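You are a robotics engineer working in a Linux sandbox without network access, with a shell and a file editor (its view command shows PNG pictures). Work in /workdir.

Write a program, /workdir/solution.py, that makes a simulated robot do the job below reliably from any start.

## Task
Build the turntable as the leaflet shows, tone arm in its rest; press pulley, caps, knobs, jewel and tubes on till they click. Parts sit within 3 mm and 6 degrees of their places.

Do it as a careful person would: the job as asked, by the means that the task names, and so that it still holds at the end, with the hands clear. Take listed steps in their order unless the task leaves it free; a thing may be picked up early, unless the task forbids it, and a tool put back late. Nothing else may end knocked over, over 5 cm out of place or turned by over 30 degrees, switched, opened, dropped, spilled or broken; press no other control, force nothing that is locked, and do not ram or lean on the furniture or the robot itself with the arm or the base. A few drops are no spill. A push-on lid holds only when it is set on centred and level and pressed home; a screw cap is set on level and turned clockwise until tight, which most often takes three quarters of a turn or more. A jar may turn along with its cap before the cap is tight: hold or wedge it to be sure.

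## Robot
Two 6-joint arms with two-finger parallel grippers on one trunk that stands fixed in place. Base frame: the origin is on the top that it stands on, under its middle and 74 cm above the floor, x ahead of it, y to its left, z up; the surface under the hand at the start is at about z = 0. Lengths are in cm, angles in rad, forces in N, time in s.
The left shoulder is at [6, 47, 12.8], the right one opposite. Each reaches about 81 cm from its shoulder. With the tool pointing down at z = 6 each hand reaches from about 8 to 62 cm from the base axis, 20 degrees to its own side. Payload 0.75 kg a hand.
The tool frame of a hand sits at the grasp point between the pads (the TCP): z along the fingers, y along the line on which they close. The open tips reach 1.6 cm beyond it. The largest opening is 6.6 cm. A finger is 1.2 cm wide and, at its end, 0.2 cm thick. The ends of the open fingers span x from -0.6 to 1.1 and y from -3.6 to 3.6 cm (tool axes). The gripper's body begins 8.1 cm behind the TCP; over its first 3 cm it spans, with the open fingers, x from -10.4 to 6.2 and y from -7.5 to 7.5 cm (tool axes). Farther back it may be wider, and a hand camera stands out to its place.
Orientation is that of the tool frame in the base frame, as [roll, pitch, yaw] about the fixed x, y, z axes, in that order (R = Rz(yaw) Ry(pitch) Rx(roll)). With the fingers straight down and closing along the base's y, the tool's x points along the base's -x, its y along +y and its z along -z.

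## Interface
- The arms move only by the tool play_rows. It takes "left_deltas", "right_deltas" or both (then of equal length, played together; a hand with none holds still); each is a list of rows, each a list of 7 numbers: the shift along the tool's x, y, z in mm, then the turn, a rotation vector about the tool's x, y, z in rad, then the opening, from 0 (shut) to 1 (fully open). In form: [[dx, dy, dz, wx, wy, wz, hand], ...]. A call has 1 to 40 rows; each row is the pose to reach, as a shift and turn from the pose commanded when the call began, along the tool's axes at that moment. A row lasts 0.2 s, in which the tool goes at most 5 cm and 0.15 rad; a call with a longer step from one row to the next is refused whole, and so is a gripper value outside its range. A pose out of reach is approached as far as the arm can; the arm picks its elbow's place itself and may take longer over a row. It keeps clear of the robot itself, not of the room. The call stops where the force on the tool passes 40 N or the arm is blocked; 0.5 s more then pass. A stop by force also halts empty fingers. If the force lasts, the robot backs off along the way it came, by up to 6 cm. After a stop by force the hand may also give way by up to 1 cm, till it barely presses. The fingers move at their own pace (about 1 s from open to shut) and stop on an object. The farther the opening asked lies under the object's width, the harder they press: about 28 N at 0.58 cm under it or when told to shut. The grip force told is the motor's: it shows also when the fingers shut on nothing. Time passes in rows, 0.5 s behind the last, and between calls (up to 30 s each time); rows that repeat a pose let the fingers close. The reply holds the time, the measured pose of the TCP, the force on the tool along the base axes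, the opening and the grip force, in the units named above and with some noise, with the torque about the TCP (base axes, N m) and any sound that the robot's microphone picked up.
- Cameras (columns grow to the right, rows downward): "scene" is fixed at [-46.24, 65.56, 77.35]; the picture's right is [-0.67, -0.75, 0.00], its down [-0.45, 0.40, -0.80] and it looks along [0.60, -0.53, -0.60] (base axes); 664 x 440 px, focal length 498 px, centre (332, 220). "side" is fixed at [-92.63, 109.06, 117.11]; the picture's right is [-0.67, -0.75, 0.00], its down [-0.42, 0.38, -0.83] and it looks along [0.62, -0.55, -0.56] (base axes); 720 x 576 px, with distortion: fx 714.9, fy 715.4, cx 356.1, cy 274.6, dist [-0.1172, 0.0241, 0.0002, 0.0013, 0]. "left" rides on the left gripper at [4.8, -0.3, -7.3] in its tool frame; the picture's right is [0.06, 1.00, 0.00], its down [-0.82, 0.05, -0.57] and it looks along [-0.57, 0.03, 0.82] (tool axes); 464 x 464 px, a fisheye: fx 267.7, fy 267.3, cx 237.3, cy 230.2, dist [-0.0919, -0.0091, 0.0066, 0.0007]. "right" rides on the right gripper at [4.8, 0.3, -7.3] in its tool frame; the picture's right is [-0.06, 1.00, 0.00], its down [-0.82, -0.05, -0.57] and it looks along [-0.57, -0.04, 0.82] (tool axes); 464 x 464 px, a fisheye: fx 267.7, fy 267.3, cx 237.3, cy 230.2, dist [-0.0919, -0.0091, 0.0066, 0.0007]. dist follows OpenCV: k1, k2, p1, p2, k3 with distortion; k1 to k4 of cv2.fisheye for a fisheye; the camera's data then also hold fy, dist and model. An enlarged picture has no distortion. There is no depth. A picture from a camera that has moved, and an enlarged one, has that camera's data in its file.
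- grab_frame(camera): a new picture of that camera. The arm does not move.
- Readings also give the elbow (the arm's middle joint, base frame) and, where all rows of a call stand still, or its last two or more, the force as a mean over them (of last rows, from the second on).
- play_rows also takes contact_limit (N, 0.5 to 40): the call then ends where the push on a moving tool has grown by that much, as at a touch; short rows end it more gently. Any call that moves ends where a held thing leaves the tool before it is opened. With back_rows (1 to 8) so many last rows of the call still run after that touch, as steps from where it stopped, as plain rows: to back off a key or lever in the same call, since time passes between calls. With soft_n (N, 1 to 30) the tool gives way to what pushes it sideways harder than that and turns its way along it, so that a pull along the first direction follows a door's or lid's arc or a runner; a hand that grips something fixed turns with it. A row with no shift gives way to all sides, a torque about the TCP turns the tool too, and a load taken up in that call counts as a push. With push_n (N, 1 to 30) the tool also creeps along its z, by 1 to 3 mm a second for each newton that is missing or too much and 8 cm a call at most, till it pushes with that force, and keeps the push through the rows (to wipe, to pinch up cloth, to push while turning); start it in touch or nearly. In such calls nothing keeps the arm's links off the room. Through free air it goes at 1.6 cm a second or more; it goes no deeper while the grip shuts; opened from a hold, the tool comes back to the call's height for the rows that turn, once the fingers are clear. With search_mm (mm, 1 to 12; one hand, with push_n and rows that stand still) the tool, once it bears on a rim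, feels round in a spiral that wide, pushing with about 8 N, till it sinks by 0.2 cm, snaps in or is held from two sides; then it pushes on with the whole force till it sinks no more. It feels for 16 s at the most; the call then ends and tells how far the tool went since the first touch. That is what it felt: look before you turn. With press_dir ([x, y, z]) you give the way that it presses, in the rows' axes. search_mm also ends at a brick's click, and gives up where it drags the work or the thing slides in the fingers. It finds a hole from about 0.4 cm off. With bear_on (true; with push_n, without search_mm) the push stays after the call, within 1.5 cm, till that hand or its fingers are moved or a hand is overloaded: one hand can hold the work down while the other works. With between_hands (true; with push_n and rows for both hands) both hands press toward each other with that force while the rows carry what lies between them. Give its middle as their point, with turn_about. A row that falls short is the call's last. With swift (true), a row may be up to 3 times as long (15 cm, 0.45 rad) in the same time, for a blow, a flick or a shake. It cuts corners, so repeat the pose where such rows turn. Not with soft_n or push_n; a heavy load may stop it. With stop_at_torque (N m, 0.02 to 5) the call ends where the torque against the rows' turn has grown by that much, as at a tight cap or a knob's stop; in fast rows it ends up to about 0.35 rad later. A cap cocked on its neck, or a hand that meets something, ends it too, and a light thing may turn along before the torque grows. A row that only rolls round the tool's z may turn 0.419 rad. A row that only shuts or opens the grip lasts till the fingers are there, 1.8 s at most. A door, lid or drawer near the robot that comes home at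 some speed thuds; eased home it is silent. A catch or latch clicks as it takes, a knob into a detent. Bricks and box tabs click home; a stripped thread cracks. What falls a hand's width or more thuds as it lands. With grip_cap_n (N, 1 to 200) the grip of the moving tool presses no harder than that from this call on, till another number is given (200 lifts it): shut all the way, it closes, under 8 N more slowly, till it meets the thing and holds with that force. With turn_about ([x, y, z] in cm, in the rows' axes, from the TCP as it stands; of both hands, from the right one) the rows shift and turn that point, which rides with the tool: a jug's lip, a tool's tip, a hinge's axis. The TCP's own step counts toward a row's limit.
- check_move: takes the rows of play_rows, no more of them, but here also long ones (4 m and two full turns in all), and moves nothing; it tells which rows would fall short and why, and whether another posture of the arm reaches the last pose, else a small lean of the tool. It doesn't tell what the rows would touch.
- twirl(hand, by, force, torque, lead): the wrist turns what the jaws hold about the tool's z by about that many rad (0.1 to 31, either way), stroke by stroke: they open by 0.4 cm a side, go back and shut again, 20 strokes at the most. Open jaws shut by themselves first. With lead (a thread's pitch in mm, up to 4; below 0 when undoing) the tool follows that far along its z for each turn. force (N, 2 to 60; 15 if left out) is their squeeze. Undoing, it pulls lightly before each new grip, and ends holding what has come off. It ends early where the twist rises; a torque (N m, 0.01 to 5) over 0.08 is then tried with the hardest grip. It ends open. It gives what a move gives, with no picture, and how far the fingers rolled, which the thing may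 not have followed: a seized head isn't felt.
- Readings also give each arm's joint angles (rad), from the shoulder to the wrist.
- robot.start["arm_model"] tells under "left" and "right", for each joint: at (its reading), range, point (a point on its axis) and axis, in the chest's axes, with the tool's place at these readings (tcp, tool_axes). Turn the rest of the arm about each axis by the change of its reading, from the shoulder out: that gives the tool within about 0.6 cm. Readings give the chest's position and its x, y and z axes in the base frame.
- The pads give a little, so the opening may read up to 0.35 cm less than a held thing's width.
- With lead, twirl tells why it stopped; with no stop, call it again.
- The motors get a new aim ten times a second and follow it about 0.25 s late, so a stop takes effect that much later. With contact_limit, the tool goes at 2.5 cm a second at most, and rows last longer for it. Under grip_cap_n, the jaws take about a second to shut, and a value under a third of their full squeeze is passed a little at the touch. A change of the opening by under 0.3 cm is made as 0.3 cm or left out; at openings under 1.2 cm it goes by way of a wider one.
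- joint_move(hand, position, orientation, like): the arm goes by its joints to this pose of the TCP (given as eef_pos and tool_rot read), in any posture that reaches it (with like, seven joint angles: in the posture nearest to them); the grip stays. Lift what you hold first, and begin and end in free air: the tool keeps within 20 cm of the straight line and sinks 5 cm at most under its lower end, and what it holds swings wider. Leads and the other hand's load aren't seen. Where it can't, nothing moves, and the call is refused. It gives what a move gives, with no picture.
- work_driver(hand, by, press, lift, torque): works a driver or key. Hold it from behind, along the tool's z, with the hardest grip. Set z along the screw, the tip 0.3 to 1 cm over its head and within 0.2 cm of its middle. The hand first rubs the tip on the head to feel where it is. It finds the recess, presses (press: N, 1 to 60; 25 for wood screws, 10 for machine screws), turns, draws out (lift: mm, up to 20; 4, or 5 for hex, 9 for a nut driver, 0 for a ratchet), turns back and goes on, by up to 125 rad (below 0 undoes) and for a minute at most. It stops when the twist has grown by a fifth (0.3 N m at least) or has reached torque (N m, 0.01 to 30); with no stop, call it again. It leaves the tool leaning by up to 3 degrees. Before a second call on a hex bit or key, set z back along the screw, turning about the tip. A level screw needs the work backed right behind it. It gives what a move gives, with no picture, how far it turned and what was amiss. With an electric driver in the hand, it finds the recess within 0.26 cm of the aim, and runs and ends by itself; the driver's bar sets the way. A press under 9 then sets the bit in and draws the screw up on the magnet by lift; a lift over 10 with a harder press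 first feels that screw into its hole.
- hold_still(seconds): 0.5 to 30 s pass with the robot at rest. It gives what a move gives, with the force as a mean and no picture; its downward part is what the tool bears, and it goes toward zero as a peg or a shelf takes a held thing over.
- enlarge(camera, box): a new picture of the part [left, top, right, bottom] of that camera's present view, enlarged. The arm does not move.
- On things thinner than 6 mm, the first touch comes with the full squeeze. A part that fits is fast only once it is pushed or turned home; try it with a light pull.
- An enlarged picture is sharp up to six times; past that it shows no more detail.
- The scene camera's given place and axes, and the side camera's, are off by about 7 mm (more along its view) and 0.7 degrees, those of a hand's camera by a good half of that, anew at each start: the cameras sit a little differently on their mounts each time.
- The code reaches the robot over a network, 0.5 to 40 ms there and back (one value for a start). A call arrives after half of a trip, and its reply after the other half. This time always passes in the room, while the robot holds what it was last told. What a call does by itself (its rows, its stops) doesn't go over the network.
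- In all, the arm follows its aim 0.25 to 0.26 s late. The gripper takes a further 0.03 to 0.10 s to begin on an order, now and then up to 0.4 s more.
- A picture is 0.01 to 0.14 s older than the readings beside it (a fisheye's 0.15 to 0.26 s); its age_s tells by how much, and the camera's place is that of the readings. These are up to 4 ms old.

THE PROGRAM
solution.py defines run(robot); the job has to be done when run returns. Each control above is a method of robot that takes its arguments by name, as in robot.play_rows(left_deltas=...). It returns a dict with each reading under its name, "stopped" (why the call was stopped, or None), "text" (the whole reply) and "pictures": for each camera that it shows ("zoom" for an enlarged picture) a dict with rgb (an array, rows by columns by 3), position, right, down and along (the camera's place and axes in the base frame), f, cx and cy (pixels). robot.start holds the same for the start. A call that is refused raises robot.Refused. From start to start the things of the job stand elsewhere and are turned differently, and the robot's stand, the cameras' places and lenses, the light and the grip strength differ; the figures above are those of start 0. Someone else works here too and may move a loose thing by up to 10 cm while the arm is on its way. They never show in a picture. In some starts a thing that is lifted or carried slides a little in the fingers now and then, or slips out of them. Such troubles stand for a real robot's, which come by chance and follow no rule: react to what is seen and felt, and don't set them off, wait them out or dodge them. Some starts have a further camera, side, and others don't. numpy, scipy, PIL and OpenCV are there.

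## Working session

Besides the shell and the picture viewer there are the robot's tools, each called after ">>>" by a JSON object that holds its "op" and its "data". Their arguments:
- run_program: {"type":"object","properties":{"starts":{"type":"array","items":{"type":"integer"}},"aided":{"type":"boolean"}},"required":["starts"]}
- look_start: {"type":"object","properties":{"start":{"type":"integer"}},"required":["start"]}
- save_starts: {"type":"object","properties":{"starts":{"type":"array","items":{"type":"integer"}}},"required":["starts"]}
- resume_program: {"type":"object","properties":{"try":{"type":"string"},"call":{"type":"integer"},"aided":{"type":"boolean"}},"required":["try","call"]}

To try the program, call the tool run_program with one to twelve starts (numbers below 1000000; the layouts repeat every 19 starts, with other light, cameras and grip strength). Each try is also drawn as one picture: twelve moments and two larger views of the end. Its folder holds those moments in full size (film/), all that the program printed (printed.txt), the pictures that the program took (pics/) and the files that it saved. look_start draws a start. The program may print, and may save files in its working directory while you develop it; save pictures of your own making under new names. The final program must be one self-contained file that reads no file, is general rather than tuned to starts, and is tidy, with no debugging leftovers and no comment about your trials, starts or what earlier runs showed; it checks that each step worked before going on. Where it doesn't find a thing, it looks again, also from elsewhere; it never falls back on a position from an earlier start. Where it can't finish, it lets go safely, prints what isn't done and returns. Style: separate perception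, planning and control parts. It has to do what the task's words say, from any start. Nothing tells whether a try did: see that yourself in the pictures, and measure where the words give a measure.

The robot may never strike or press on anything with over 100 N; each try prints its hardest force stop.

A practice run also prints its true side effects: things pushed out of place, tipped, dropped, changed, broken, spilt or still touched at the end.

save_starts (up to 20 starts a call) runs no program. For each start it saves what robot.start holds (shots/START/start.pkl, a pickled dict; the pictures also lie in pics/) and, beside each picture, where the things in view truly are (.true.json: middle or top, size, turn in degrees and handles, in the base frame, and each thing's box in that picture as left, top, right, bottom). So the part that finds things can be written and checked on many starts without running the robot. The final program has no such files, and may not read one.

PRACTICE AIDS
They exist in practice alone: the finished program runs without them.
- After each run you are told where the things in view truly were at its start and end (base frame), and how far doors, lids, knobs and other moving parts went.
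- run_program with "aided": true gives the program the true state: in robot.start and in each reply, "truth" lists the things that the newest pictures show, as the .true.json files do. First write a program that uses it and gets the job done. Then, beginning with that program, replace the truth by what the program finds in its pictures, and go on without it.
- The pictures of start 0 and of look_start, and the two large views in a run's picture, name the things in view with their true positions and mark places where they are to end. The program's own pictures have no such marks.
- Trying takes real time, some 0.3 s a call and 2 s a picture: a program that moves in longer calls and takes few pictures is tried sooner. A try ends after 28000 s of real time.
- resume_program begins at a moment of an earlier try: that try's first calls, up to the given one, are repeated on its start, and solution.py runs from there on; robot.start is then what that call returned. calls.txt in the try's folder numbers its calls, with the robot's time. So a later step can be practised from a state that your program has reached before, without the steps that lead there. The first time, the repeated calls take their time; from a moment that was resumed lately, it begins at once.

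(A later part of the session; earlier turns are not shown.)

```bash
cd /workdir && cat src/00_head* src/10_geometry* src/15_kit* src/18_arm* src/20_hand*
```

```text
import bisect
import collections
import copy
import functools
import itertools
import math
from dataclasses import dataclass, field

import cv2
import numpy as np
from scipy.optimize import least_squares, linear_sum_assignment
from scipy.spatial import ConvexHull
from scipy.spatial.transform import Rotation

# =============================================================================
# Geometry: poses, and the three kinds of solid that everything is described with
# =============================================================================

UP = np.array([0.0, 0.0, 1.0])


def rot(vector):
    return Rotation.from_rotvec(vector).as_matrix()


def rotvec(matrix):
    return Rotation.from_matrix(matrix).as_rotvec()


def rot_y(angle):
    c, s = math.cos(angle), math.sin(angle)
    return np.array([[c, 0.0, s], [0.0, 1.0, 0.0], [-s, 0.0, c]])


def rot_z(angle):
    c, s = math.cos(angle), math.sin(angle)
    return np.array([[c, -s, 0.0], [s, c, 0.0], [0.0, 0.0, 1.0]])


def pose(position=(0.0, 0.0, 0.0), rotation=None):
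    T = np.eye(4)
    T[:3, 3] = position
    if rotation is not None:
        T[:3, :3] = rotation
    return T


def inverse(T):
    return pose(-T[:3, :3].T @ T[:3, 3], T[:3, :3].T)


def apply(T, points):
    return np.asarray(points, float) @ T[:3, :3].T + T[:3, 3]


def shifted(T, shift):
    return pose(T[:3, 3] + shift, T[:3, :3])


def nudged(T, step):
    """T shifted by step[:3] and turned about its own origin by step[3:], both in the outer axes."""
    return pose(T[:3, 3] + step[:3], rot(step[3:]) @ T[:3, :3])


def difference(T, origin):
    """The step that nudges `origin` into T."""
    return np.concatenate([T[:3, 3] - origin[:3, 3], rotvec(T[:3, :3] @ origin[:3, :3].T)])


def unit(vector):
    return vector / (np.linalg.norm(vector, axis=-1, keepdims=True) + 1e-12)


def wrap(angle):
    return (angle + math.pi) % (2 * math.pi) - math.pi


def yaw_of(T):
    return math.atan2(T[1, 0], T[0, 0])


def turn_between(a, b):
    """The shortest rotation that takes direction a to direction b."""
    axis = np.cross(a, b)
    return rot(unit(axis) * math.atan2(np.linalg.norm(axis), np.dot(a, b)))


def spread_out(points, count):
    """The indices of so many of the points: the first, and then always the one farthest from those before."""
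    taken = [0][:len(points)]
    while len(taken) < min(count, len(points)):
        taken.append(int(np.argmax([min(math.dist(point, points[i]) for i in taken) for point in points])))
    return taken


def sample_line(a, b, spacing):
    count = max(2, int(np.linalg.norm(b - a) / spacing))
    share = (np.arange(count)[:, None] + 0.5) / count
    return a + share * (b - a), np.tile(unit(b - a), (count, 1))


def sample_circle(radius, z, spacing):
    count = max(10, int(2 * math.pi * radius / spacing))
    angle = np.arange(count) * 2 * math.pi / count
    c, s = np.cos(angle), np.sin(angle)
    return np.stack([radius * c, radius * s, np.full(count, z)], 1), np.stack([-s, c, 0 * s], 1)


class Lathe:
    """A turned solid. `profile` runs up its outside as (radius, height).

    `rings` are the circles that show on it, if other than the profile's corners.
    """

    def __init__(self, profile, rings=None, at=None):
        self.profile = np.array(profile, float)
        self.rings = list(profile if rings is None else rings)
        self.at = np.eye(4) if at is None else at
        self.radius = self.profile[:, 0].max()
        self.foot, self.top = self.profile[0, 1], self.profile[-1, 1]
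        self.cones = [(a, b) for a, b in zip(self.profile, self.profile[1:]) if b[1] > a[1]]
        self.centre = apply(self.at, [0, 0, (self.foot + self.top) / 2])
        self.extent = math.hypot(self.radius, (self.top - self.foot) / 2)
        self.slim = self.radius < 3.0 and self.top - self.foot > 0.15

    def moved(self, T):
        other = copy.copy(self)
        other.at, other.centre = T @ self.at, apply(T, self.centre)
        return other

    def edges(self, eye, spacing):
        """Points and tangents along all creases and along the outline as seen from `eye`."""
        eye = apply(inverse(self.at), eye)
        pieces = [(np.zeros((0, 3)),) * 2] + [sample_circle(r, z, spacing) for r, z in self.rings]
        away, bearing = math.hypot(eye[0], eye[1]), math.atan2(eye[1], eye[0])
        for (r0, z0), (r1, z1) in self.cones:
            level = r0 + (r1 - r0) * (eye[2] - z0) / (z1 - z0)
            if abs(level) < away and math.hypot(r1 - r0, z1 - z0) > 2 * spacing:
                for angle in bearing + np.array([-1, 1]) * math.acos(level / away):
                    out = np.array([math.cos(angle), math.sin(angle), 0.0])
                    pieces.append(sample_line(out * r0 + UP * z0, out * r1 + UP * z1, spacing))
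        points, tangents = map(np.concatenate, zip(*pieces))
        return apply(self.at, points), tangents @ self.at[:3, :3].T

    def hides(self, eye, points, skin=0.012):
        """For each point, whether this solid lies between it and the eye."""
        back = inverse(self.at)
        p = apply(back, points)
        d = apply(back, eye) - p
        dz = np.where(np.abs(d[:, 2]) < 1e-9, 1e-9, d[:, 2])
        hidden = np.zeros(len(p), bool)
        for (r0, z0), (r1, z1) in self.cones:
            ta, tb = (z0 + skin / 4 - p[:, 2]) / dz, (z1 - skin / 4 - p[:, 2]) / dz
            lo, hi = np.maximum(np.minimum(ta, tb), 0.0), np.minimum(np.maximum(ta, tb), 1.0)
            slope = (r1 - r0) / (z1 - z0)
            r, dr = r0 - skin + slope * (p[:, 2] - z0), slope * dz
            a = d[:, 0] ** 2 + d[:, 1] ** 2 - dr ** 2
            b = p[:, 0] * d[:, 0] + p[:, 1] * d[:, 1] - r * dr
            c = p[:, 0] ** 2 + p[:, 1] ** 2 - r ** 2
            for t in (lo, hi, np.clip(-b / np.maximum(a, 1e-9), lo, hi)):
                hidden |= (lo < hi) & ((a * t + 2 * b) * t + c < 0)
        return hidden

    def distance(self, points):
        """Signed distance from the solid, taken as a stack of cylinders."""
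        p = apply(inverse(self.at), points)
        radial = np.hypot(p[..., 0], p[..., 1])
        nearest = np.inf
        for (r0, z0), (r1, z1) in self.cones:
            out, off = radial - max(r0, r1), np.maximum(z0 - p[..., 2], p[..., 2] - z1)
            gap = np.hypot(np.maximum(out, 0), np.maximum(off, 0)) + np.minimum(np.maximum(out, off), 0)
            nearest = np.minimum(nearest, gap)
        return nearest

    def surface(self, spacing):
        """Points spread over the side and the ends."""
        heights = np.linspace(self.foot, self.top, int((self.top - self.foot) / spacing) + 2)
        circles = [(np.interp(z, self.profile[:, 1], self.profile[:, 0]), z) for z in heights]
        circles += [(r, self.foot) for r in np.arange(0, self.profile[0, 0], spacing)]
        return apply(self.at, np.concatenate([sample_circle(r, z, spacing)[0] for r, z in circles]))


class Block:
    """A convex solid with the given corners. `creases`, if given, pairs the corners of the edges that show."""

    def __init__(self, corners, creases=None):
        self.corners = np.array(corners, float)
        hull = ConvexHull(self.corners)
        self.planes = hull.equations[np.unique(hull.equations.round(6), axis=0, return_index=True)[1]]
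        self.creases = creases or [np.delete(simplex, k) for i, simplex in enumerate(hull.simplices)
                                   for k, j in enumerate(hull.neighbors[i])
                                   if i < j and hull.equations[i, :3] @ hull.equations[j, :3] < 0.97]
        self.centre = (self.corners.min(0) + self.corners.max(0)) / 2
        self.extent = np.linalg.norm(self.corners - self.centre, axis=1).max()
        self.slim = self.extent < 4.0

    def moved(self, T):
        other = copy.copy(self)
        normals = self.planes[:, :3] @ T[:3, :3].T
        other.planes = np.column_stack([normals, self.planes[:, 3] - normals @ T[:3, 3]])
        other.corners, other.centre = apply(T, self.corners), apply(T, self.centre)
        return other

    def edges(self, eye, spacing):
        pieces = [sample_line(self.corners[i], self.corners[j], spacing) for i, j in self.creases]
        return tuple(map(np.concatenate, zip(*pieces)))

    def hides(self, eye, points, skin=0.012):
        height = points @ self.planes[:, :3].T + self.planes[:, 3] + skin
        rate = (eye - points) @ self.planes[:, :3].T
        t = -height / np.where(np.abs(rate) < 1e-9, 1e-9, rate)
        return np.where(rate <= -1e-9, t, 0.0).max(1).clip(0) < np.where(rate > -1e-9, t, 1.0).min(1).clip(None, 1)

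    def distance(self, points):
        """Signed distance from the farthest face plane: never more than the true distance."""
        return (points @ self.planes[:, :3].T + self.planes[:, 3]).max(-1)

    def surface(self, spacing):
        low, high = self.corners.min(0), self.corners.max(0)
        axes = [np.linspace(a, b, int((b - a) / spacing) + 2) for a, b in zip(low, high)]
        grid = np.stack(np.meshgrid(*axes), -1).reshape(-1, 3)
        depth = self.distance(grid)
        return np.concatenate([self.corners, self.edges(None, spacing)[0], grid[(depth < 1e-6) & (depth > -spacing / 2)]])


class Ball:
    slim = True

    def __init__(self, centre, radius):
        self.centre, self.extent = np.array(centre, float), radius

    def moved(self, T):
        return Ball(apply(T, self.centre), self.extent)

    def edges(self, eye, spacing):
        forward = self.extent ** 2 / np.linalg.norm(eye - self.centre)
        points, tangents = sample_circle(math.sqrt(self.extent ** 2 - forward ** 2), forward, spacing)
        facing = turn_between(UP, unit(eye - self.centre))
        return self.centre + points @ facing.T, tangents @ facing.T

    def hides(self, eye, points, skin=0.012):
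        rays = unit(eye - points)
        return self.distance(points + rays * ((self.centre - points) * rays).sum(1, keepdims=True).clip(0)) < -skin

    def distance(self, points):
        return np.linalg.norm(points - self.centre, axis=-1) - self.extent

    def surface(self, spacing):
        angles = np.linspace(0, math.pi, int(math.pi * self.extent / spacing) + 2)
        circles = [sample_circle(self.extent * math.sin(a), self.extent * math.cos(a), spacing)[0] for a in angles]
        return self.centre + np.concatenate(circles)


def box(x, y, z):
    return Block(list(itertools.product(x, y, z)))


def post(x, y, profile, rings=None):
    return Lathe(profile, rings, pose((x, y, 0.0)))


def rod(start, end, radius):
    along = np.subtract(end, start)
    return Lathe([(radius, 0.0), (radius, np.linalg.norm(along))], [], pose(start, turn_between(UP, unit(along))))


def moved(solids, T):
    return [solid.moved(T) for solid in solids]


def hidden_by(solids, eye, points):
    """For each point, whether any of the solids hides it from the eye."""
    hidden = np.zeros(len(points), bool)
    rays = unit(points - eye)
    for solid in solids:
        to_centre = solid.centre - eye
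        near = ~hidden & (to_centre @ to_centre - (rays @ to_centre) ** 2 < solid.extent ** 2)
        if near.any():
            hidden[near] = solid.hides(eye, points[near])
    return hidden


def visible_edges(solids, eye, spacing):
    points, tangents = map(np.concatenate, zip(*[solid.edges(eye, spacing) for solid in solids]))
    seen = ~hidden_by(solids, eye, points)
    return points[seen], tangents[seen]


# =============================================================================
# The kit: shapes of the plinth and the parts (cm), and the leaflet's steps
# =============================================================================

DECK_HEIGHT = 4.6     # the plinth's frame lies in the middle of its deck


def pin(x, y, radius, foot, top):
    tip = max(radius - 0.12, radius * 2 / 3)
    return post(x, y, [(radius, foot), (radius, top - 0.22), (tip, top)], [(radius, foot), (tip, top)])


def socket(x, y, outer, inner, height):
    return post(x, y, [(outer, 0.0), (outer, height - 0.13)], [(outer, 0.0), (outer, height), (inner, height - 0.12)])


def knob_shaft(x, y):
    corners = [(x + 0.605 * math.sin(k * math.pi / 3), y + 0.605 * math.cos(k * math.pi / 3), z)
               for k in range(6) for z in (0.0, 0.21)]
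    return [Block(corners), pin(x, y, 0.3, 0.21, 1.2)]


WELL, IDLER_PIN, SPINDLE = (-12.82, 0.5), (-11.14, 2.45), (-7.0, 0.5)
LAMP, CAPACITOR_RING, PILLAR_PIN, REST_PEG = (1.8, -9.0), (1.2, 8.8), (6.2, 5.5), (6.2, -3.5)
KNOB_SHAFTS = [(-14.9, -8.3), (13.8, -3.8), (13.8, -8.2)]
TUBE_SOCKETS = [(13.8, 8.5), (13.8, 4.6), (13.8, 0.7)]

PLINTH = [box((-17.0, 17.0), (-11.0, 11.0), (-3.72, 0.0)),
          post(*WELL, [(1.97, -0.1), (1.97, 0.02)], [(1.97, 0.025)]),
          post(*IDLER_PIN, [(0.5, 0.0), (0.5, 1.4)]), pin(*IDLER_PIN, 0.3, 1.4, 3.0),
          pin(*SPINDLE, 0.36, 0.0, 6.32),
          post(*LAMP, [(0.9, 0.0), (0.9, 0.23)], [(0.9, 0.23)]), pin(*LAMP, 0.4, 0.23, 1.03),
          socket(*CAPACITOR_RING, 1.325, 1.037, 1.0), pin(*PILLAR_PIN, 0.4, 0.0, 2.2),
          Block([(REST_PEG[0] + i * x, REST_PEG[1] + j * y, z) for i in (-1, 1) for j in (-1, 1)
                 for x, y, z in ((0.3, 0.6, 0.0), (0.3, 0.6, 1.41), (0.176, 0.475, 1.62))]),
          *[solid for shaft in KNOB_SHAFTS for solid in knob_shaft(*shaft)],
          *[socket(*place, 1.428, 1.14, 0.7) for place in TUBE_SOCKETS]]


def wheel(radius, height, bore, *marks, chamfer=0.06):
    side = [(radius, chamfer), (radius, height - chamfer), (radius - chamfer, height)]
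    return [Lathe([(radius - chamfer, 0.0), *side], side + [(r, height) for r in (bore, *marks)])]


def cap(radius, shoulder, crown, height, *marks):
    profile = [(radius, 0.0), (radius, shoulder), (crown, height)]
    return [Lathe(profile, profile + [(r, height) for r in marks])]


# Hues against that of the green table (see `hue`): the usual one, and its spread.
PAINTS = {"table": ((0.0, 0.0, -0.1), (0.05, 0.05, 0.35)), "wood": ((0.75, -0.12, -0.3), (0.17, 0.13, 0.35)),
          "black": ((0.16, 0.21, -0.8), (0.06, 0.07, 0.32)), "steel": ((0.15, 0.21, 0.2), (0.05, 0.05, 0.33)),
          "cream": ((0.19, 0.08, 0.25), (0.06, 0.07, 0.4)), "glass": ((0.1, 0.13, -0.38), (0.06, 0.08, 0.28)),
          "brass": ((0.41, -0.8, -0.4), (0.11, 0.28, 0.45)), "brown": ((0.37, 0.01, -0.8), (0.11, 0.08, 0.3)),
          "orange": ((0.62, -0.38, -0.25), (0.13, 0.18, 0.4)), "red": ((1.15, 0.07, -0.48), (0.16, 0.11, 0.32)),
          "green": ((-0.83, -0.48, -0.48), (0.18, 0.12, 0.3)), "blue": ((-0.2, 0.53, -0.15), (0.12, 0.12, 0.35))}


def band(colour, radius, height):
    """A circle of points where a part has this colour."""
    return colour, sample_circle(radius + 0.005, height + 0.005, 0.35)[0]


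def stripe(colour, start, end):
    return colour, sample_line(np.array(start), np.array(end), 0.25)[0]


def faces(colour, radius, height):
    """Such circles on the top and on the underside."""
    return [band(colour, radius, height), band(colour, radius, -0.01)]


@dataclass(frozen=True, eq=False)
class Hold:
    """A place where the fingers can take a part."""
    width: float            # between the fingers
    height: float           # of the fingertips' ends above the part's foot
    spin: int = 0           # the way round the part (degrees)
    frame: np.ndarray = None      # that stands in for the part's own, if the hold is good for carrying only
    risk: float = 0.0       # what it costs to plan with this hold
    endwise: bool = False


def by_its_ends(length, radius):
    """The holds on the two ends of a lying tube. Those askew are set off towards its round end."""
    lying = pose((0.0, radius, length / 2), turn_between([0.0, 1.0, 0.0], UP))
    return [Hold(length, 0.55, flip + skew, lying @ pose((skew / 75, 0.0, 0.0)), 2.3 if skew else 1.5, True)
            for flip in (0, 180) for skew in (0, 22, -22)]


@dataclass(eq=False)
class Kind:
    """A kind of part. Its frame lies at its foot, z up along the axis by which it is fitted."""
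    name: str
    solids: list
    paint: list
    holds: list
    turns: int = 0      # 0 if it is round, else how many ways round look the same

    def __post_init__(self):
        self.points = np.concatenate([solid.surface(0.3) for solid in self.solids])
        self.centre = (self.points.min(0) + self.points.max(0)) / 2
        self.extent = np.linalg.norm(self.points - self.centre, axis=1).max()
        self.height = self.points[:, 2].max()
        self.painted = np.concatenate([points for _, points in self.paint])
        self.paints = [colour for colour, points in self.paint for _ in points]


MOTOR = Kind("motor",
             [Lathe([(1.5, 0.0), (1.6, 0.1), (1.6, 3.3), (1.5, 3.4)], [(1.6, 0.1), (1.6, 3.3), (1.5, 3.4), (0.42, 3.42)]),
              pin(0, 0, 0.2, 3.4, 4.6)],
             [band("steel", 1.2, 3.4), band("steel", 0.7, 3.4), band("brass", 0.3, 3.42)], [Hold(3.2, 2.65)])
PULLEY = Kind("motor pulley", cap(0.75, 1.0, 0.45, 1.3),
              [band("brass", 0.25, 1.3), band("brass", 0.6, 1.15), band("brass", 0.75, 0.5), band("brass", 0.55, -0.01)], [Hold(1.5, 0.35)])
IDLER = Kind("idler wheel", wheel(1.74, 0.9, 0.435, 1.2),
             faces("steel", 0.8, 0.9) + faces("black", 1.46, 0.9), [Hold(3.48, 0.25)])
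BEARING = Kind("thrust bearing", wheel(1.1, 1.2, 0.495),
               faces("steel", 0.77, 1.2), [Hold(2.2, 0.35)])
DRUM = Kind("drive drum", wheel(2.7, 2.5, 0.495, chamfer=0.1),
            faces("blue", 1.0, 2.5) + faces("blue", 2.2, 2.5) + [band("blue", 2.7, 1.2)], [Hold(5.4, 1.4)])
IDLER_CAP = Kind("idler cap", cap(0.7, 0.75, 0.4, 1.05),
                 [band("red", 0.2, 1.05), band("red", 0.55, 0.9), band("red", 0.7, 0.4), band("red", 0.55, -0.01)], [Hold(1.4, 0.22)])
JEWEL = Kind("lamp jewel", cap(0.8, 1.1, 0.5, 1.4),
             [band("green", 0.25, 1.4), band("green", 0.65, 1.25), band("green", 0.8, 0.5), band("green", 0.65, -0.01)], [Hold(1.6, 0.35)])
KNOB = Kind("knob", cap(1.16, 1.42, 0.86, 1.72, 0.7),
            [band("brass", 0.4, 1.75), band("cream", 1.0, 1.58), band("cream", 1.16, 0.9), band("cream", 0.8, -0.01)], [Hold(2.3, 0.5)])
CAPACITOR = Kind("capacitor",
                 [Lathe([(0.9, 0.0), (1.0, 0.1), (1.0, 3.7), (0.9, 3.8)], [(1.0, 0.1), (0.9, 3.8), (0.7, 3.8)])],
                 [band("steel", 0.4, 3.8), band("orange", 0.82, 3.8), band("orange", 1.0, 3.0), band("orange", 1.0, 2.0),
                  band("orange", 0.7, -0.01)],
                 [Hold(2.0, 2.0)])
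TUBE = Kind("tube",
            [Lathe([(1.0, 0.0), (1.1, 0.15), (1.1, 1.6), (1.06, 1.6), (1.06, 4.26)], [(1.0, 0.0), (1.1, 1.6)]),
             Ball((0.0, 0.0, 4.26), 1.06)],
            [band("brown", 1.1, 0.5), band("brown", 1.1, 1.15), band("glass", 1.06, 2.4), band("glass", 1.06, 3.4)],
            [Hold(2.12, 2.3), *by_its_ends(5.32, 1.06)])
PLATTER = Kind("platter",
               [Lathe([(9.0, 0.0), (9.0, 2.4), (8.9, 2.5), (1.9, 2.5), (1.9, 3.72), (1.82, 3.8)],
                      [(9.0, 2.4), (8.73, 2.5), (1.9, 2.51), (1.9, 3.72), (0.495, 3.8)])],
               [band("cream", 1.2, 3.8), band("black", 3.5, 2.5), band("black", 8.0, 2.5)], [Hold(3.8, 2.8)])
SPINDLE_CAP = Kind("spindle cap", cap(0.96, 1.05, 0.66, 1.35),
                   [band("black", 0.35, 1.35), band("black", 0.8, 1.2), band("black", 0.96, 0.5), band("black", 0.7, -0.01)], [Hold(1.92, 0.35)])
REST = Kind("arm rest",
            [box((-0.94, 0.94), (-1.2, 1.2), (0.0, 2.05)), box((-0.8, 0.8), (-0.56, 0.56), (2.05, 4.8)),
             *[Block([(side * x, y, z) for y in (-0.56, 0.56)
                      for x, z in ((0.5, 4.8), (0.8, 4.8), (0.8, 5.82), (0.5, 5.5))]) for side in (1, -1)]],
            [stripe("black", (x, y, 2.1), (x, y, 4.7)) for x, y in ((0.81, 0), (-0.81, 0), (0, 0.57), (0, -0.57))]
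            + [stripe("black", (-0.6, y, z), (0.6, y, z)) for y, z in ((0.9, 2.06), (-0.9, 2.06), (0.0, 4.81))],
            [Hold(1.12, 3.0), Hold(1.6, 3.0, 90)], turns=2)
PILLAR = Kind("arm pillar",
              [Lathe([(1.3, 0.0), (1.3, 2.4), (0.9, 3.0), (0.9, 3.98)], [(1.3, 0.05), (1.3, 2.4), (0.9, 3.98)]),
               pin(0, 0, 0.35, 3.98, 5.78)],
              [band("steel", 0.63, 3.98), band("steel", 0.08, 5.78)], [Hold(2.6, 1.3)])
TONE_ARM = Kind("tone arm",
                [Lathe([(1.07, 0.0), (1.07, 2.0)], [(1.07, 0.02), (1.07, 2.0), (0.48, 2.0)]),
                 box((-0.5, 0.5), (0.85, 4.3), (0.9, 1.6)), pin(0, 3.45, 0.3, 1.6, 3.05),
                 rod((0, -1.0, 1.3), (0, -12.1, 1.3), 0.33), box((-0.86, 0.86), (-15.25, -12.1), (1.0, 1.6)),
                 box((-0.72, 0.72), (-14.95, -12.8), (0.0, 1.0))],
                [band("black", 0.78, 2.0), stripe("black", (0, 1.3, 1.61), (0, 2.8, 1.61)),
                 stripe("steel", (0, -2.0, 1.64), (0, -11.0, 1.64)), stripe("black", (0, -12.5, 1.61), (0, -15.0, 1.61))],
                [Hold(2.14, 0.6, 90), Hold(2.14, 0.6, -90), *[Hold(0.66, 0.75, spin, pose((0, -4.5, 0)), 0.6) for spin in (90, -90)]],
                turns=1)
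COUNTERWEIGHT = Kind("counterweight", wheel(1.25, 1.3, 0.435),
                     faces("steel", 0.8, 1.3), [Hold(2.5, 0.4)])


@dataclass(eq=False)
class Seat:
    """Where a part belongs, in the plinth's frame."""
    kind: Kind
    place: tuple
    height: float       # of the part's foot once it is home
    mouth: float        # of the part's foot when it first meets its pin or socket
    clicks: bool = False

    @property
    def pose(self):
        return pose((*self.place, self.height))

    @property
    def solids(self):
        return moved(self.kind.solids, self.pose)


STEPS = [Seat(MOTOR, WELL, -2.4, 0.0),
         Seat(PULLEY, WELL, 1.3, 2.2, clicks=True),
         Seat(IDLER, IDLER_PIN, 1.4, 3.0), Seat(BEARING, SPINDLE, 0.0, 6.32),
         Seat(DRUM, SPINDLE, 1.2, 6.32), Seat(IDLER_CAP, IDLER_PIN, 2.35, 3.0, clicks=True),
         Seat(JEWEL, LAMP, 0.25, 1.03, clicks=True),
         *[Seat(KNOB, shaft, 0.25, 1.2, clicks=True) for shaft in KNOB_SHAFTS],
         Seat(CAPACITOR, CAPACITOR_RING, 0.0, 1.0),
         *[Seat(TUBE, place, 0.0, 0.7, clicks=True) for place in TUBE_SOCKETS],
         Seat(PLATTER, SPINDLE, 1.7, 4.3),
         Seat(SPINDLE_CAP, SPINDLE, 5.5, 6.32, clicks=True),
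         Seat(REST, REST_PEG, 0.0, 1.62), Seat(PILLAR, PILLAR_PIN, 0.0, 2.2),
         Seat(TONE_ARM, PILLAR_PIN, 3.98, 5.78),
         Seat(COUNTERWEIGHT, (PILLAR_PIN[0], PILLAR_PIN[1] + 3.45), 5.45, 7.03)]
KINDS = list(dict.fromkeys(seat.kind for seat in STEPS))


# =============================================================================
# The robot: kinematics of an arm, and the shape of a hand
# =============================================================================

SIDES = ("left", "right")
SHOULDER = {"left": np.array([6.0, 47.0, 12.8]), "right": np.array([6.0, -47.0, 12.8])}
UPPER_ARM, ELBOW_KINK = math.hypot(30.0, 5.955), math.atan2(5.955, 30.0)
FOREARM, WRIST_TO_TOOL = 30.0, 19.97

# Joints: waist, shoulder, elbow, forearm roll, wrist pitch, wrist roll. The limits leave room for calibration.
JOINT_LOW = np.array([-2.9, -1.7, 0.42, -2.9, 0.2, -2.9])
JOINT_HIGH = np.array([2.9, 1.19, 2.9, 2.9, 2.14, 2.9])
JOINT_STIFFNESS = np.array([43.0, 265.0, 227.0, 10.4, 37.0, 10.4])     # N m / rad


def joint_frames(side, q):
    """The axis of each joint, a point on that axis, and the tool's pose."""
    waist = rot_z(q[0])
    elbow = SHOULDER[side] + waist @ rot_y(q[1] + ELBOW_KINK)[:, 2] * UPPER_ARM
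    forearm = waist @ rot_y(q[1] + q[2]) @ rot_z(q[3])
    wrist = elbow + forearm[:, 2] * FOREARM
    tool = forearm @ rot_y(q[4]) @ rot_z(q[5])
    axes = np.array([UP, waist[:, 1], waist[:, 1], forearm[:, 2], forearm[:, 1], tool[:, 2]])
    points = np.array([SHOULDER[side], SHOULDER[side], elbow, wrist, wrist, wrist])
    return axes, points, pose(wrist + tool[:, 2] * WRIST_TO_TOOL, tool)


def tool_pose(side, q):
    return joint_frames(side, q)[2]


def joints_for(side, T):
    """The joint angles that give a tool pose; the arm is left stretched towards a pose that is too far."""
    wrist = T[:3, 3] - WRIST_TO_TOOL * T[:3, 2] - SHOULDER[side]
    waist, out = math.atan2(wrist[1], wrist[0]), math.hypot(wrist[0], wrist[1])
    cosine = min(max((wrist @ wrist - UPPER_ARM ** 2 - FOREARM ** 2) / (2 * UPPER_ARM * FOREARM), -1.0), 1.0)
    bend = math.acos(cosine)
    lean = math.atan2(out, wrist[2]) - math.atan2(FOREARM * math.sin(bend), UPPER_ARM + FOREARM * cosine)
    M = (rot_z(waist) @ rot_y(lean + bend)).T @ T[:3, :3]
    return np.array([waist, lean - ELBOW_KINK, bend + ELBOW_KINK, math.atan2(M[1, 2], M[0, 2]),
                     math.acos(min(max(M[2, 2], -1.0), 1.0)), math.atan2(M[2, 1], -M[2, 0])])


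def within_limits(q, slack=0.0):
    return bool(np.all((q > JOINT_LOW - slack) & (q < JOINT_HIGH + slack)))


def gravity_load(side, q):
    """Roughly the torque (N m) that the arm's own weight puts on each joint."""
    axes, points, tool = joint_frames(side, q)
    shoulder, elbow, wrist = points[1:4]
    links = [(0.8, shoulder + 0.65 * (elbow - shoulder), 2), (0.9, (elbow + wrist) / 2, 3),
             (1.0, wrist + 8 * tool[:3, 2] - 0.5 * tool[:3, 0], 6)]
    load = np.zeros(6)
    for mass, centre, joints in links:
        lever = centre - points[:joints]
        load[:joints] += 0.0981 * mass * (axes[:joints, 1] * lever[:, 0] - axes[:joints, 0] * lever[:, 1])
    return load


def wind_up(side, q, force, point):
    """How far each joint's aim must lead it for the hand to push with this force at this point."""
    axes, points, _ = joint_frames(side, q)
    return np.cross(axes, (point - points) / 100) @ force / JOINT_STIFFNESS


def hand_down(position, heading, tilt=0.0):
    """A tool pose with the fingers down, the camera looking towards `heading`, and the tips swung that way."""
    return pose(position, rot_z(heading) @ rot_y(math.pi - tilt))


def heading_to(side, point):
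    return math.atan2(point[1] - SHOULDER[side][1], point[0] - SHOULDER[side][0])


# =============================================================================
# The hand's shape, in the tool frame
# =============================================================================

TIP_X, TIP_Z = 0.33, 1.6      # middle of the fingertips' ends
PINCH = np.array([TIP_X, 0.0, TIP_Z - 0.3])     # the point of the tool that is put on a part's axis
FULL_OPENING = 6.6

# Sections through one shut finger, from the tip back: (z, least x, most x, inner y, outer y).
FINGER_SECTIONS = [(TIP_Z, -0.19, 0.85, -0.01, 0.04), (-2.0, -1.5, 1.62, 0.355, 1.51),
                   (-4.8, -3.2, 3.5, 0.6, 2.8), (-7.3, -2.8, 3.0, 0.5, 2.8)]

HAND_BODY = [box((-3.4, 3.6), (-7.7, 7.7), (-9.9, -7.35)),       # rail
             box((-11.2, -3.0), (-2.5, 2.5), (-14.0, -9.0)),     # bracket
             box((-3.2, 3.2), (-3.5, 3.5), (-22.0, -9.9)),       # wrist
             box((3.0, 6.4), (-1.4, 1.4), (-9.6, -7.0))]         # camera


@functools.lru_cache(maxsize=64)
def fingers(opening):
    """The solids of both fingers; the first two are the tips, with the edges that the hand's camera sees."""
    solids = []
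    for pair in zip(FINGER_SECTIONS, FINGER_SECTIONS[1:]):
        corners = np.array([(x, y + opening / 2, z) for z, x0, x1, y0, y1 in pair for y in (y0, y1) for x in (x0, x1)])
        solids += [Block(corners * [1, side, 1], [(0, 1), (0, 4), (3, 7)]) for side in (1, -1)]
    return solids
```

```bash
cd /workdir && cat src/22_room* src/50_routes* 
```

```text
# =============================================================================
# The room: what else stands on the table, and where everything is
# =============================================================================

MAST = [Lathe([(5.0, 0.0), (5.0, 4.8), (3.8, 4.8), (3.8, 9.5)]), rod((0, 0, 8), (-19, 0, 60), 2.6)]
LEAFLET_STAND = Block([(x, y, z) for y in (-21.2, 21.2) for x, z in ((0, 0), (0, 0.5), (14.9, 26.3), (19.5, 0))])
UNSEEN_STAND = Block([(x, y, z) for y in (-45.0, 45.0) for x, z in ((45, 0), (60, 26.3), (65, 0))])
TABLE_AREA = ((-4.0, 76.0), (-86.0, 86.0))     # the table lies within this
SAFE_AREA = ((-4.0, 66.0), (-56.0, 68.0))      # and no wall stands within this


def arm_base(side):
    x, y, _ = SHOULDER[side]
    return [post(x, y, [(7.5, 0.0), (7.5, 7.5), (5.5, 7.5), (5.5, 15.5)]), box((x - 20, x), (y - 7, y + 7), (0, 6))]


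def base_margin(side, points):
    """How far these points of a hand stay outside the space that the robot keeps free about that arm's base."""
    radii = np.interp(points[:, 2], [0, 3, 6, 9, 12, 15, 18, 24], [9.4, 10.8, 12.0, 9.6, 7.3, 8.2, 8.6, 4.5])
    return (np.linalg.norm((points - SHOULDER[side])[:, :2], axis=1) - radii).min()


BASE_PLATES = [post(x, y, [(10.9, -1.0), (10.9, 0.6)]) for x, y, _ in SHOULDER.values()]


def arm_links(side, q):
    shoulder, elbow, wrist = joint_frames(side, q)[1][1:4]
    knee = shoulder + 30.0 * rot_z(q[0]) @ rot_y(q[1])[:, 2]
    return [rod(shoulder, knee, 3.8), rod(knee - 0.5 * (elbow - knee), elbow, 3.8), rod(elbow, wrist, 3.8)]


def whole_arm(side, q):
    return arm_links(side, q) + moved(fingers(FULL_OPENING) + HAND_BODY, tool_pose(side, q))


@dataclass(eq=False)
class Part:
    kind: Kind
    pose: np.ndarray
    can_wait: bool = False      # it is in the way of nothing, and will still be in reach when it is due

    @property
    def solids(self):
        return moved(self.kind.solids, self.pose)

    @property
    def centre(self):
        return apply(self.pose, self.kind.centre)

    @property
    def level(self):
        """The height of what it rests on."""
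        lowest = apply(self.pose, self.kind.points)[:, 2].min()
        return next((level for level in (0.0, DECK_HEIGHT) if abs(lowest - level) < 0.6), lowest)

    def matches(self, other):
        """Whether this is the same part in the same place."""
        return self.kind is other.kind and math.dist(self.centre, other.centre) < 0.7


class World:
    """What is known of the table and the things on it."""

    def __init__(self):
        self.plinth = None
        self.stand = UNSEEN_STAND
        self.table = SAFE_AREA
        self.loose = []      # parts that lie about
        self.filled = []     # seats that have their part
        self.clicked = []    # seats whose part has been heard to click

    def is_done(self, seat):
        return seat in self.filled and (seat in self.clicked or not seat.clicks)

    def vacate(self, seat):
        self.filled = [other for other in self.filled if other is not seat]
        self.clicked = [other for other in self.clicked if other is not seat]

    def furniture(self):
        return [self.stand, *MAST, *arm_base("left"), *arm_base("right")]

    def turntable(self):
        """The plinth with the parts fitted so far, in the plinth's frame."""
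        return PLINTH + [solid for seat in self.filled for solid in seat.solids]

    def things(self, without=None):
        """The turntable and the loose parts, in the base frame."""
        solids = [] if self.plinth is None else moved(self.turntable(), self.plinth)
        return solids + [solid for part in self.loose if part is not without for solid in part.solids]

    def beyond_deck(self, points):
        """How far points lie outside the deck, seen from above."""
        return (np.abs(apply(inverse(self.plinth), points)[..., :2]) - [17.0, 11.0]).max(-1)

    def tiles(self):
        """Points in the plinth's frame, one within 5 cm of each place where a part may come to lie on the turntable."""
        tiles = [(x, y, 0.0) for x in (-12.6, -4.2, 4.2, 12.6) for y in (-7.2, 0.0, 7.2)]
        if any(seat.kind is PLATTER for seat in self.filled):
            tiles += [(SPINDLE[0] + x, SPINDLE[1] + y, 4.2) for x in (-4.5, 4.5) for y in (-4.5, 4.5)]
        return np.array(tiles)

    def has_room_for(self, part):
        """Whether the part can be there without cutting into what is known."""
        return all(solid.distance(apply(part.pose, part.kind.points)).min() > -0.45 for solid in self.things())

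    def missing(self):
        """The kinds of the parts that are neither fitted nor known to lie somewhere, one entry a part."""
        kinds = [seat.kind for seat in STEPS if seat not in self.filled]
        for part in self.loose:
            if part.kind in kinds:
                kinds.remove(part.kind)
        return kinds

    def when_due(self, kind, tidied):
        """This world as it will be when the last part of a kind is due, and that part's seat.
        Unless `tidied`, the parts that are fitted by then also still lie about."""
        later = copy.copy(self)
        seat = [seat for seat in STEPS if seat.kind is kind][-1]
        later.filled = STEPS[:STEPS.index(seat)]
        later.loose = [part for part in self.loose if not tidied or KINDS.index(part.kind) >= KINDS.index(kind)]
        return later, seat

    def take_note(self, part):
        """Enters a sighted part. Returns whether that told anything new."""
        for known in self.loose:
            if known.kind is part.kind and np.linalg.norm(known.centre - part.centre) < 1.8:
                known.pose = part.pose
                return False
        if part.kind not in self.missing():
            return False
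        self.loose.append(part)
        return True


# =============================================================================
# Planning: clearance, routes and viewpoints
# =============================================================================

CRUISE_GAP = 2.0      # kept from everything between two places
LOWEST_CRUISE = 7.0   # of the empty hand above the table, which clears any part that is not where it was seen
LONGEST_REACH = 59.6  # from the shoulder to the wrist


class Hull:
    """What moves with the tool, in its frame: the fingers, the hand's body and any load."""

    BODY_POINTS = np.concatenate([solid.surface(1.5) for solid in HAND_BODY])
    GUARDED_BODY = np.concatenate([solid.edges(None, 1.0)[0] for solid in HAND_BODY[::2]])     # what the robot watches

    def __init__(self, opening, load=()):
        self.near = fingers(round(opening, 1)) + list(load)
        self.points = np.concatenate([self.BODY_POINTS] + [solid.surface(0.6) for solid in self.near])
        self.guarded = np.concatenate([self.GUARDED_BODY] + [solid.corners for solid in self.near[:4]])
        self.loaded = bool(load)


@functools.lru_cache(maxsize=64)
def bare_hull(opening):
    return Hull(opening)


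def nearest(solids, points, most):
    """The least distance of the points from the solids, if that is less than `most`."""
    centres = np.array([solid.centre for solid in solids])
    reaches = np.array([solid.extent for solid in solids]) + max(most, 0.0)
    close = np.square(points) @ np.ones(3) - 2 * centres @ points.T < (reaches ** 2 - np.square(centres).sum(1))[:, None]
    return min([most] + [solids[i].distance(points[close[i]]).min() for i in np.flatnonzero(close.any(1))])


class Obstacles:
    """All that one arm must keep clear of. Gaps are counted from the nearest that is safe for each kind of thing."""

    FOOTING = 0.3     # the fingertips may come this much nearer to what they reach down to

    def __init__(self, side, world, without=None):
        things = world.things(without)
        self.side, self.table = side, world.table
        self.points = np.concatenate([np.zeros((0, 3))] + [solid.surface(0.3) for solid in things if solid.slim])
        self.broad = moved([solid for solid in things if not solid.slim] + BASE_PLATES, pose(-self.FOOTING * UP))
        self.furniture = world.furniture() + other_arm(side)

    def from_walls(self, points):
        (_, back), (right, left) = self.table
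        return min(back - points[:, 0].max(), left - points[:, 1].max(), points[:, 1].min() - right)

    def gap(self, q, hull, most=CRUISE_GAP):
        """The clearance of the arm at these joint angles, up to `most`."""
        _, joints, T = joint_frames(self.side, q)
        hand = apply(T, hull.points)
        knee = SHOULDER[self.side] + 30.0 * rot_z(q[0]) @ rot_y(q[1])[:, 2]
        links = np.array([knee, *np.linspace(joints[2], joints[3], 6)])
        most = min(most, hand[:, 2].min() + self.FOOTING, self.from_walls(hand) - 1.0, self.from_walls(links) - 2.5)
        most = min(most, base_margin(self.side, apply(T, hull.guarded)) + 0.7)
        most = nearest(self.furniture, hand, most + 0.8) - 0.8
        most = nearest(self.furniture + self.broad, links, most + 4.0) - 4.0
        most = nearest(self.broad, hand, most)
        points = apply(inverse(T), self.points[np.abs(self.points - T[:3, 3]).max(1) < 24])
        most = nearest(hull.near, points, most)
        return nearest(HAND_BODY, points, most + 0.5) - 0.5


def straight(side, start, end, step=1.0):
    """Joint angles along a straight move of the tool, without its start."""
    whole = difference(end, start)
    count = max(1, math.ceil(np.linalg.norm(whole[:3]) / step), math.ceil(np.linalg.norm(whole[3:]) / 0.05))
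    return [joints_for(side, nudged(start, whole * k / count)) for k in range(1, count + 1)]


def raised(side, T, height, widest=math.inf):
    """T brought up to this height. It slants away from the arm's base if that is near, and is drawn in as far as
    the arm's length or `widest` asks."""
    rise, away = max(height - T[2, 3], 0.0), (T[:3, 3] - SHOULDER[side]) * [1, 1, 0]
    edgewise = unit(np.cross(T[:3, 1], UP))
    slant = np.clip(min(0.7 * rise, 2 * (15.0 - np.linalg.norm(away))), 0.0, 4.0) * (T[2, 3] < 10.0)
    T = shifted(T, UP * rise + edgewise * (edgewise @ unit(away)) * slant)
    wrist = T[:3, 3] - WRIST_TO_TOOL * T[:3, 2] - SHOULDER[side]
    out = math.hypot(wrist[0], wrist[1])
    allowed = min(out, widest, math.sqrt(max(LONGEST_REACH ** 2 - wrist[2] ** 2, 1.0)))
    return shifted(T, wrist * [1, 1, 0] * (allowed / out - 1))


def rising(side, T, height):
    """Joint angles from T up to this height."""
    knee = raised(side, T, min(height, T[2, 3] + 5.0))
    return [joints_for(side, T)] + straight(side, T, knee) + straight(side, knee, raised(side, T, height))


def route(obstacles, start, goal, hull):
    """Joint angles from `start` straight up, across at the least height that is clear, and straight down to `goal`."""
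    side = obstacles.side
    ends = tool_pose(side, start), tool_pose(side, goal)
    lowest = min(T[2, 3] for T in ends)
    if not hull.loaded and np.linalg.norm((ends[0] - ends[1])[:2, 3]) > 3.0:
        lowest = max(lowest, *(T[2, 3] - apply(T, hull.points)[:, 2].min() + LOWEST_CRUISE for T in ends))
    options = [(height, widest) for widest in (math.inf, 42.0, 30.0) for height in np.arange(lowest, 36.0, 2.0)]
    options.sort(key=lambda option: option[0] + max(60.0 - option[1], 0.0) / 3)
    best = (-math.inf, None)
    for height, widest in options:
        rises = [rising(side, T, height) for T in ends]
        turns = [joints_for(side, raised(side, T, height, widest)) for T in ends]
        corners = [rises[0][-1], *turns, rises[1][-1]]
        across = [q for a, b in zip(corners, corners[1:]) for q in swing(side, a, b)]
        if not all(within_limits(q, 0.1) for q in turns):
            continue
        least = CRUISE_GAP
        for q in across[::-2] + [corners[0]]:
            least = obstacles.gap(q, hull, least)
            if least <= best[0]:
                break
        else:
            best = least, rises[0] + across + rises[1][::-1]
            if least > CRUISE_GAP - 1e-6:
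                break
    return best[1] if best[0] > 0.2 else None


def swing(side, start, end):
    """Joint angles from `start` (left out) to `end`, all joints moving evenly."""
    count = math.ceil(np.abs((end - start) * [40, 40, 30, 14, 14, 8]).max() + 1e-9)
    return list(np.linspace(start, end, count + 1)[1:])


def paced(side, path, speed=3.6):
    """The path in rows of at most `speed` cm that start and end gently."""
    poses = [tool_pose(side, q) for q in path]
    steps = [difference(b, a) for a, b in zip(poses, poses[1:])]
    along = np.cumsum([0.0] + [max(np.linalg.norm(step[:3]), 31 * np.linalg.norm(step[3:])) for step in steps])
    first, last, step = [0.0], [along[-1]], speed / 8
    while last[-1] - first[-1] > 2 * step:
        last.append(last[-1] - step)
        first.append(first[-1] + step)
        step = min(step * 1.8, speed)
    if last[-1] - first[-1] > step:
        first.append((first[-1] + last[-1]) / 2)
    return list(np.stack([np.interp(first[1:] + last[::-1], along, angles) for angles in np.transpose(path)], 1))


def parking(side):
    heading = -0.15 if side == "left" else 0.15
    return joints_for(side, hand_down(SHOULDER[side] * [1, 1, 0] + rot_z(heading) @ [25.0, 0.0, 27.0], heading))


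def other_arm(side):
    """The solids of the other arm, which is parked while this one works."""
    other = SIDES[side == "left"]
    return whole_arm(other, parking(other))


def viewpoints(obstacles, camera, target, distances, leans=(-0.25, 0.0, 0.2, 0.4, 0.6), rolls=(0, 90, -90, 160, -160)):
    """Joint angles at which the hand's camera has `target` in the clear part of its picture."""
    side, hull = obstacles.side, bare_hull(FULL_OPENING)
    for distance, lean, roll in itertools.product(distances, leans, rolls):
        turn = hand_down(target, heading_to(side, target), lean)[:3, :3] @ rot_z(math.radians(roll))
        q = joints_for(side, pose(target - turn @ (camera[:3, 3] + distance * unit(np.array([-0.15, 0.0, 1.0]))), turn))
        if within_limits(q) and q[2] < 2.55 and obstacles.gap(q, hull) > CRUISE_GAP - 1e-6:
            yield q


class Coverage:
    """How badly each place on the table still needs to be looked at."""

    def __init__(self, world, about=None):
        self.world = world
        self.cells = level_grid(((2.0, 72.0), TABLE_AREA[1]), 2.0, 1.0)
        if about is None:
            self.need = np.where(inside(self.cells, ((0.0, 62.0), (-66.0, 72.0))), 1.0, 0.1)
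        else:
            self.need = 0.003 + np.exp(-((self.cells - about)[..., :2] ** 2).sum(-1) / 300)
        self.tried = []

    def open_need(self):
        flat = self.cells.reshape(-1, 3)
        taken = np.min([solid.distance(flat - 0.7 * UP) for solid in self.world.furniture() + BASE_PLATES
                        + self.world.things()], 0) < 0.0
        return self.need * ~taken.reshape(self.need.shape) * inside(self.cells, self.world.table, 3.0)

    def quality(self, view, q, solids):
        """How well each cell would show to the camera of `view` at these joint angles, 0 to 1."""
        camera = tool_pose(view.side, q) @ view.model.camera
        to_eye = camera[:3, 3] - self.cells
        worth = np.clip(4 * unit(to_eye)[..., 2] - 2.3, 0, 1) * np.clip((66 - np.linalg.norm(to_eye, axis=-1)) / 15, 0, 1)
        worth *= view.sample(~widened(~view.clear, 12), self.cells, camera) * view.picture.shows(
            apply(inverse(camera), self.cells), 14.0)
        worth[worth > 0] *= ~hidden_by(solids, camera[:3, 3], self.cells[worth > 0] - 0.9 * UP)
        return worth

    def best_view(self, views, obstacles, scenery):
        """The arm and joint angles for the next look. The arguments hold, by arm, any view of its camera,
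        its obstacles and the solids that may stand in its camera's way."""
        need = self.open_need()
        target = self.cells[np.unravel_index(np.argmax(cv2.GaussianBlur(need, (0, 0), 3)), need.shape)]
        options = []
        for side in SIDES:
            for q in viewpoints(obstacles[side], views[side].model.camera, target, (40.0, 28.0)):
                seen_before = sum(side == other and np.abs(q - past).max() < 0.3 for other, past in self.tried)
                options.append(((need * self.quality(views[side], q, scenery[side])).sum() / 4 ** seen_before, side, q))
        self.need *= 1 - 0.3 * np.exp(-((self.cells - target) ** 2).sum(-1) / 100)
        if not options:
            return None
        self.tried.append(max(options, key=lambda option: option[0])[1:])
        return self.tried[-1]

    def strike(self, view, solids, unknown):
        """Takes off what the view has shown, but for the places of the spots that are still unknown."""
        self.need *= 1 - 0.97 * self.quality(view, view.model.true_joints(view.read), solids)
        for spot in unknown:
            close = np.linalg.norm(self.cells - spot.point, axis=-1) < 3.0
            self.need[close] = np.maximum(self.need[close], 3.0 / len(self.tried))
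```

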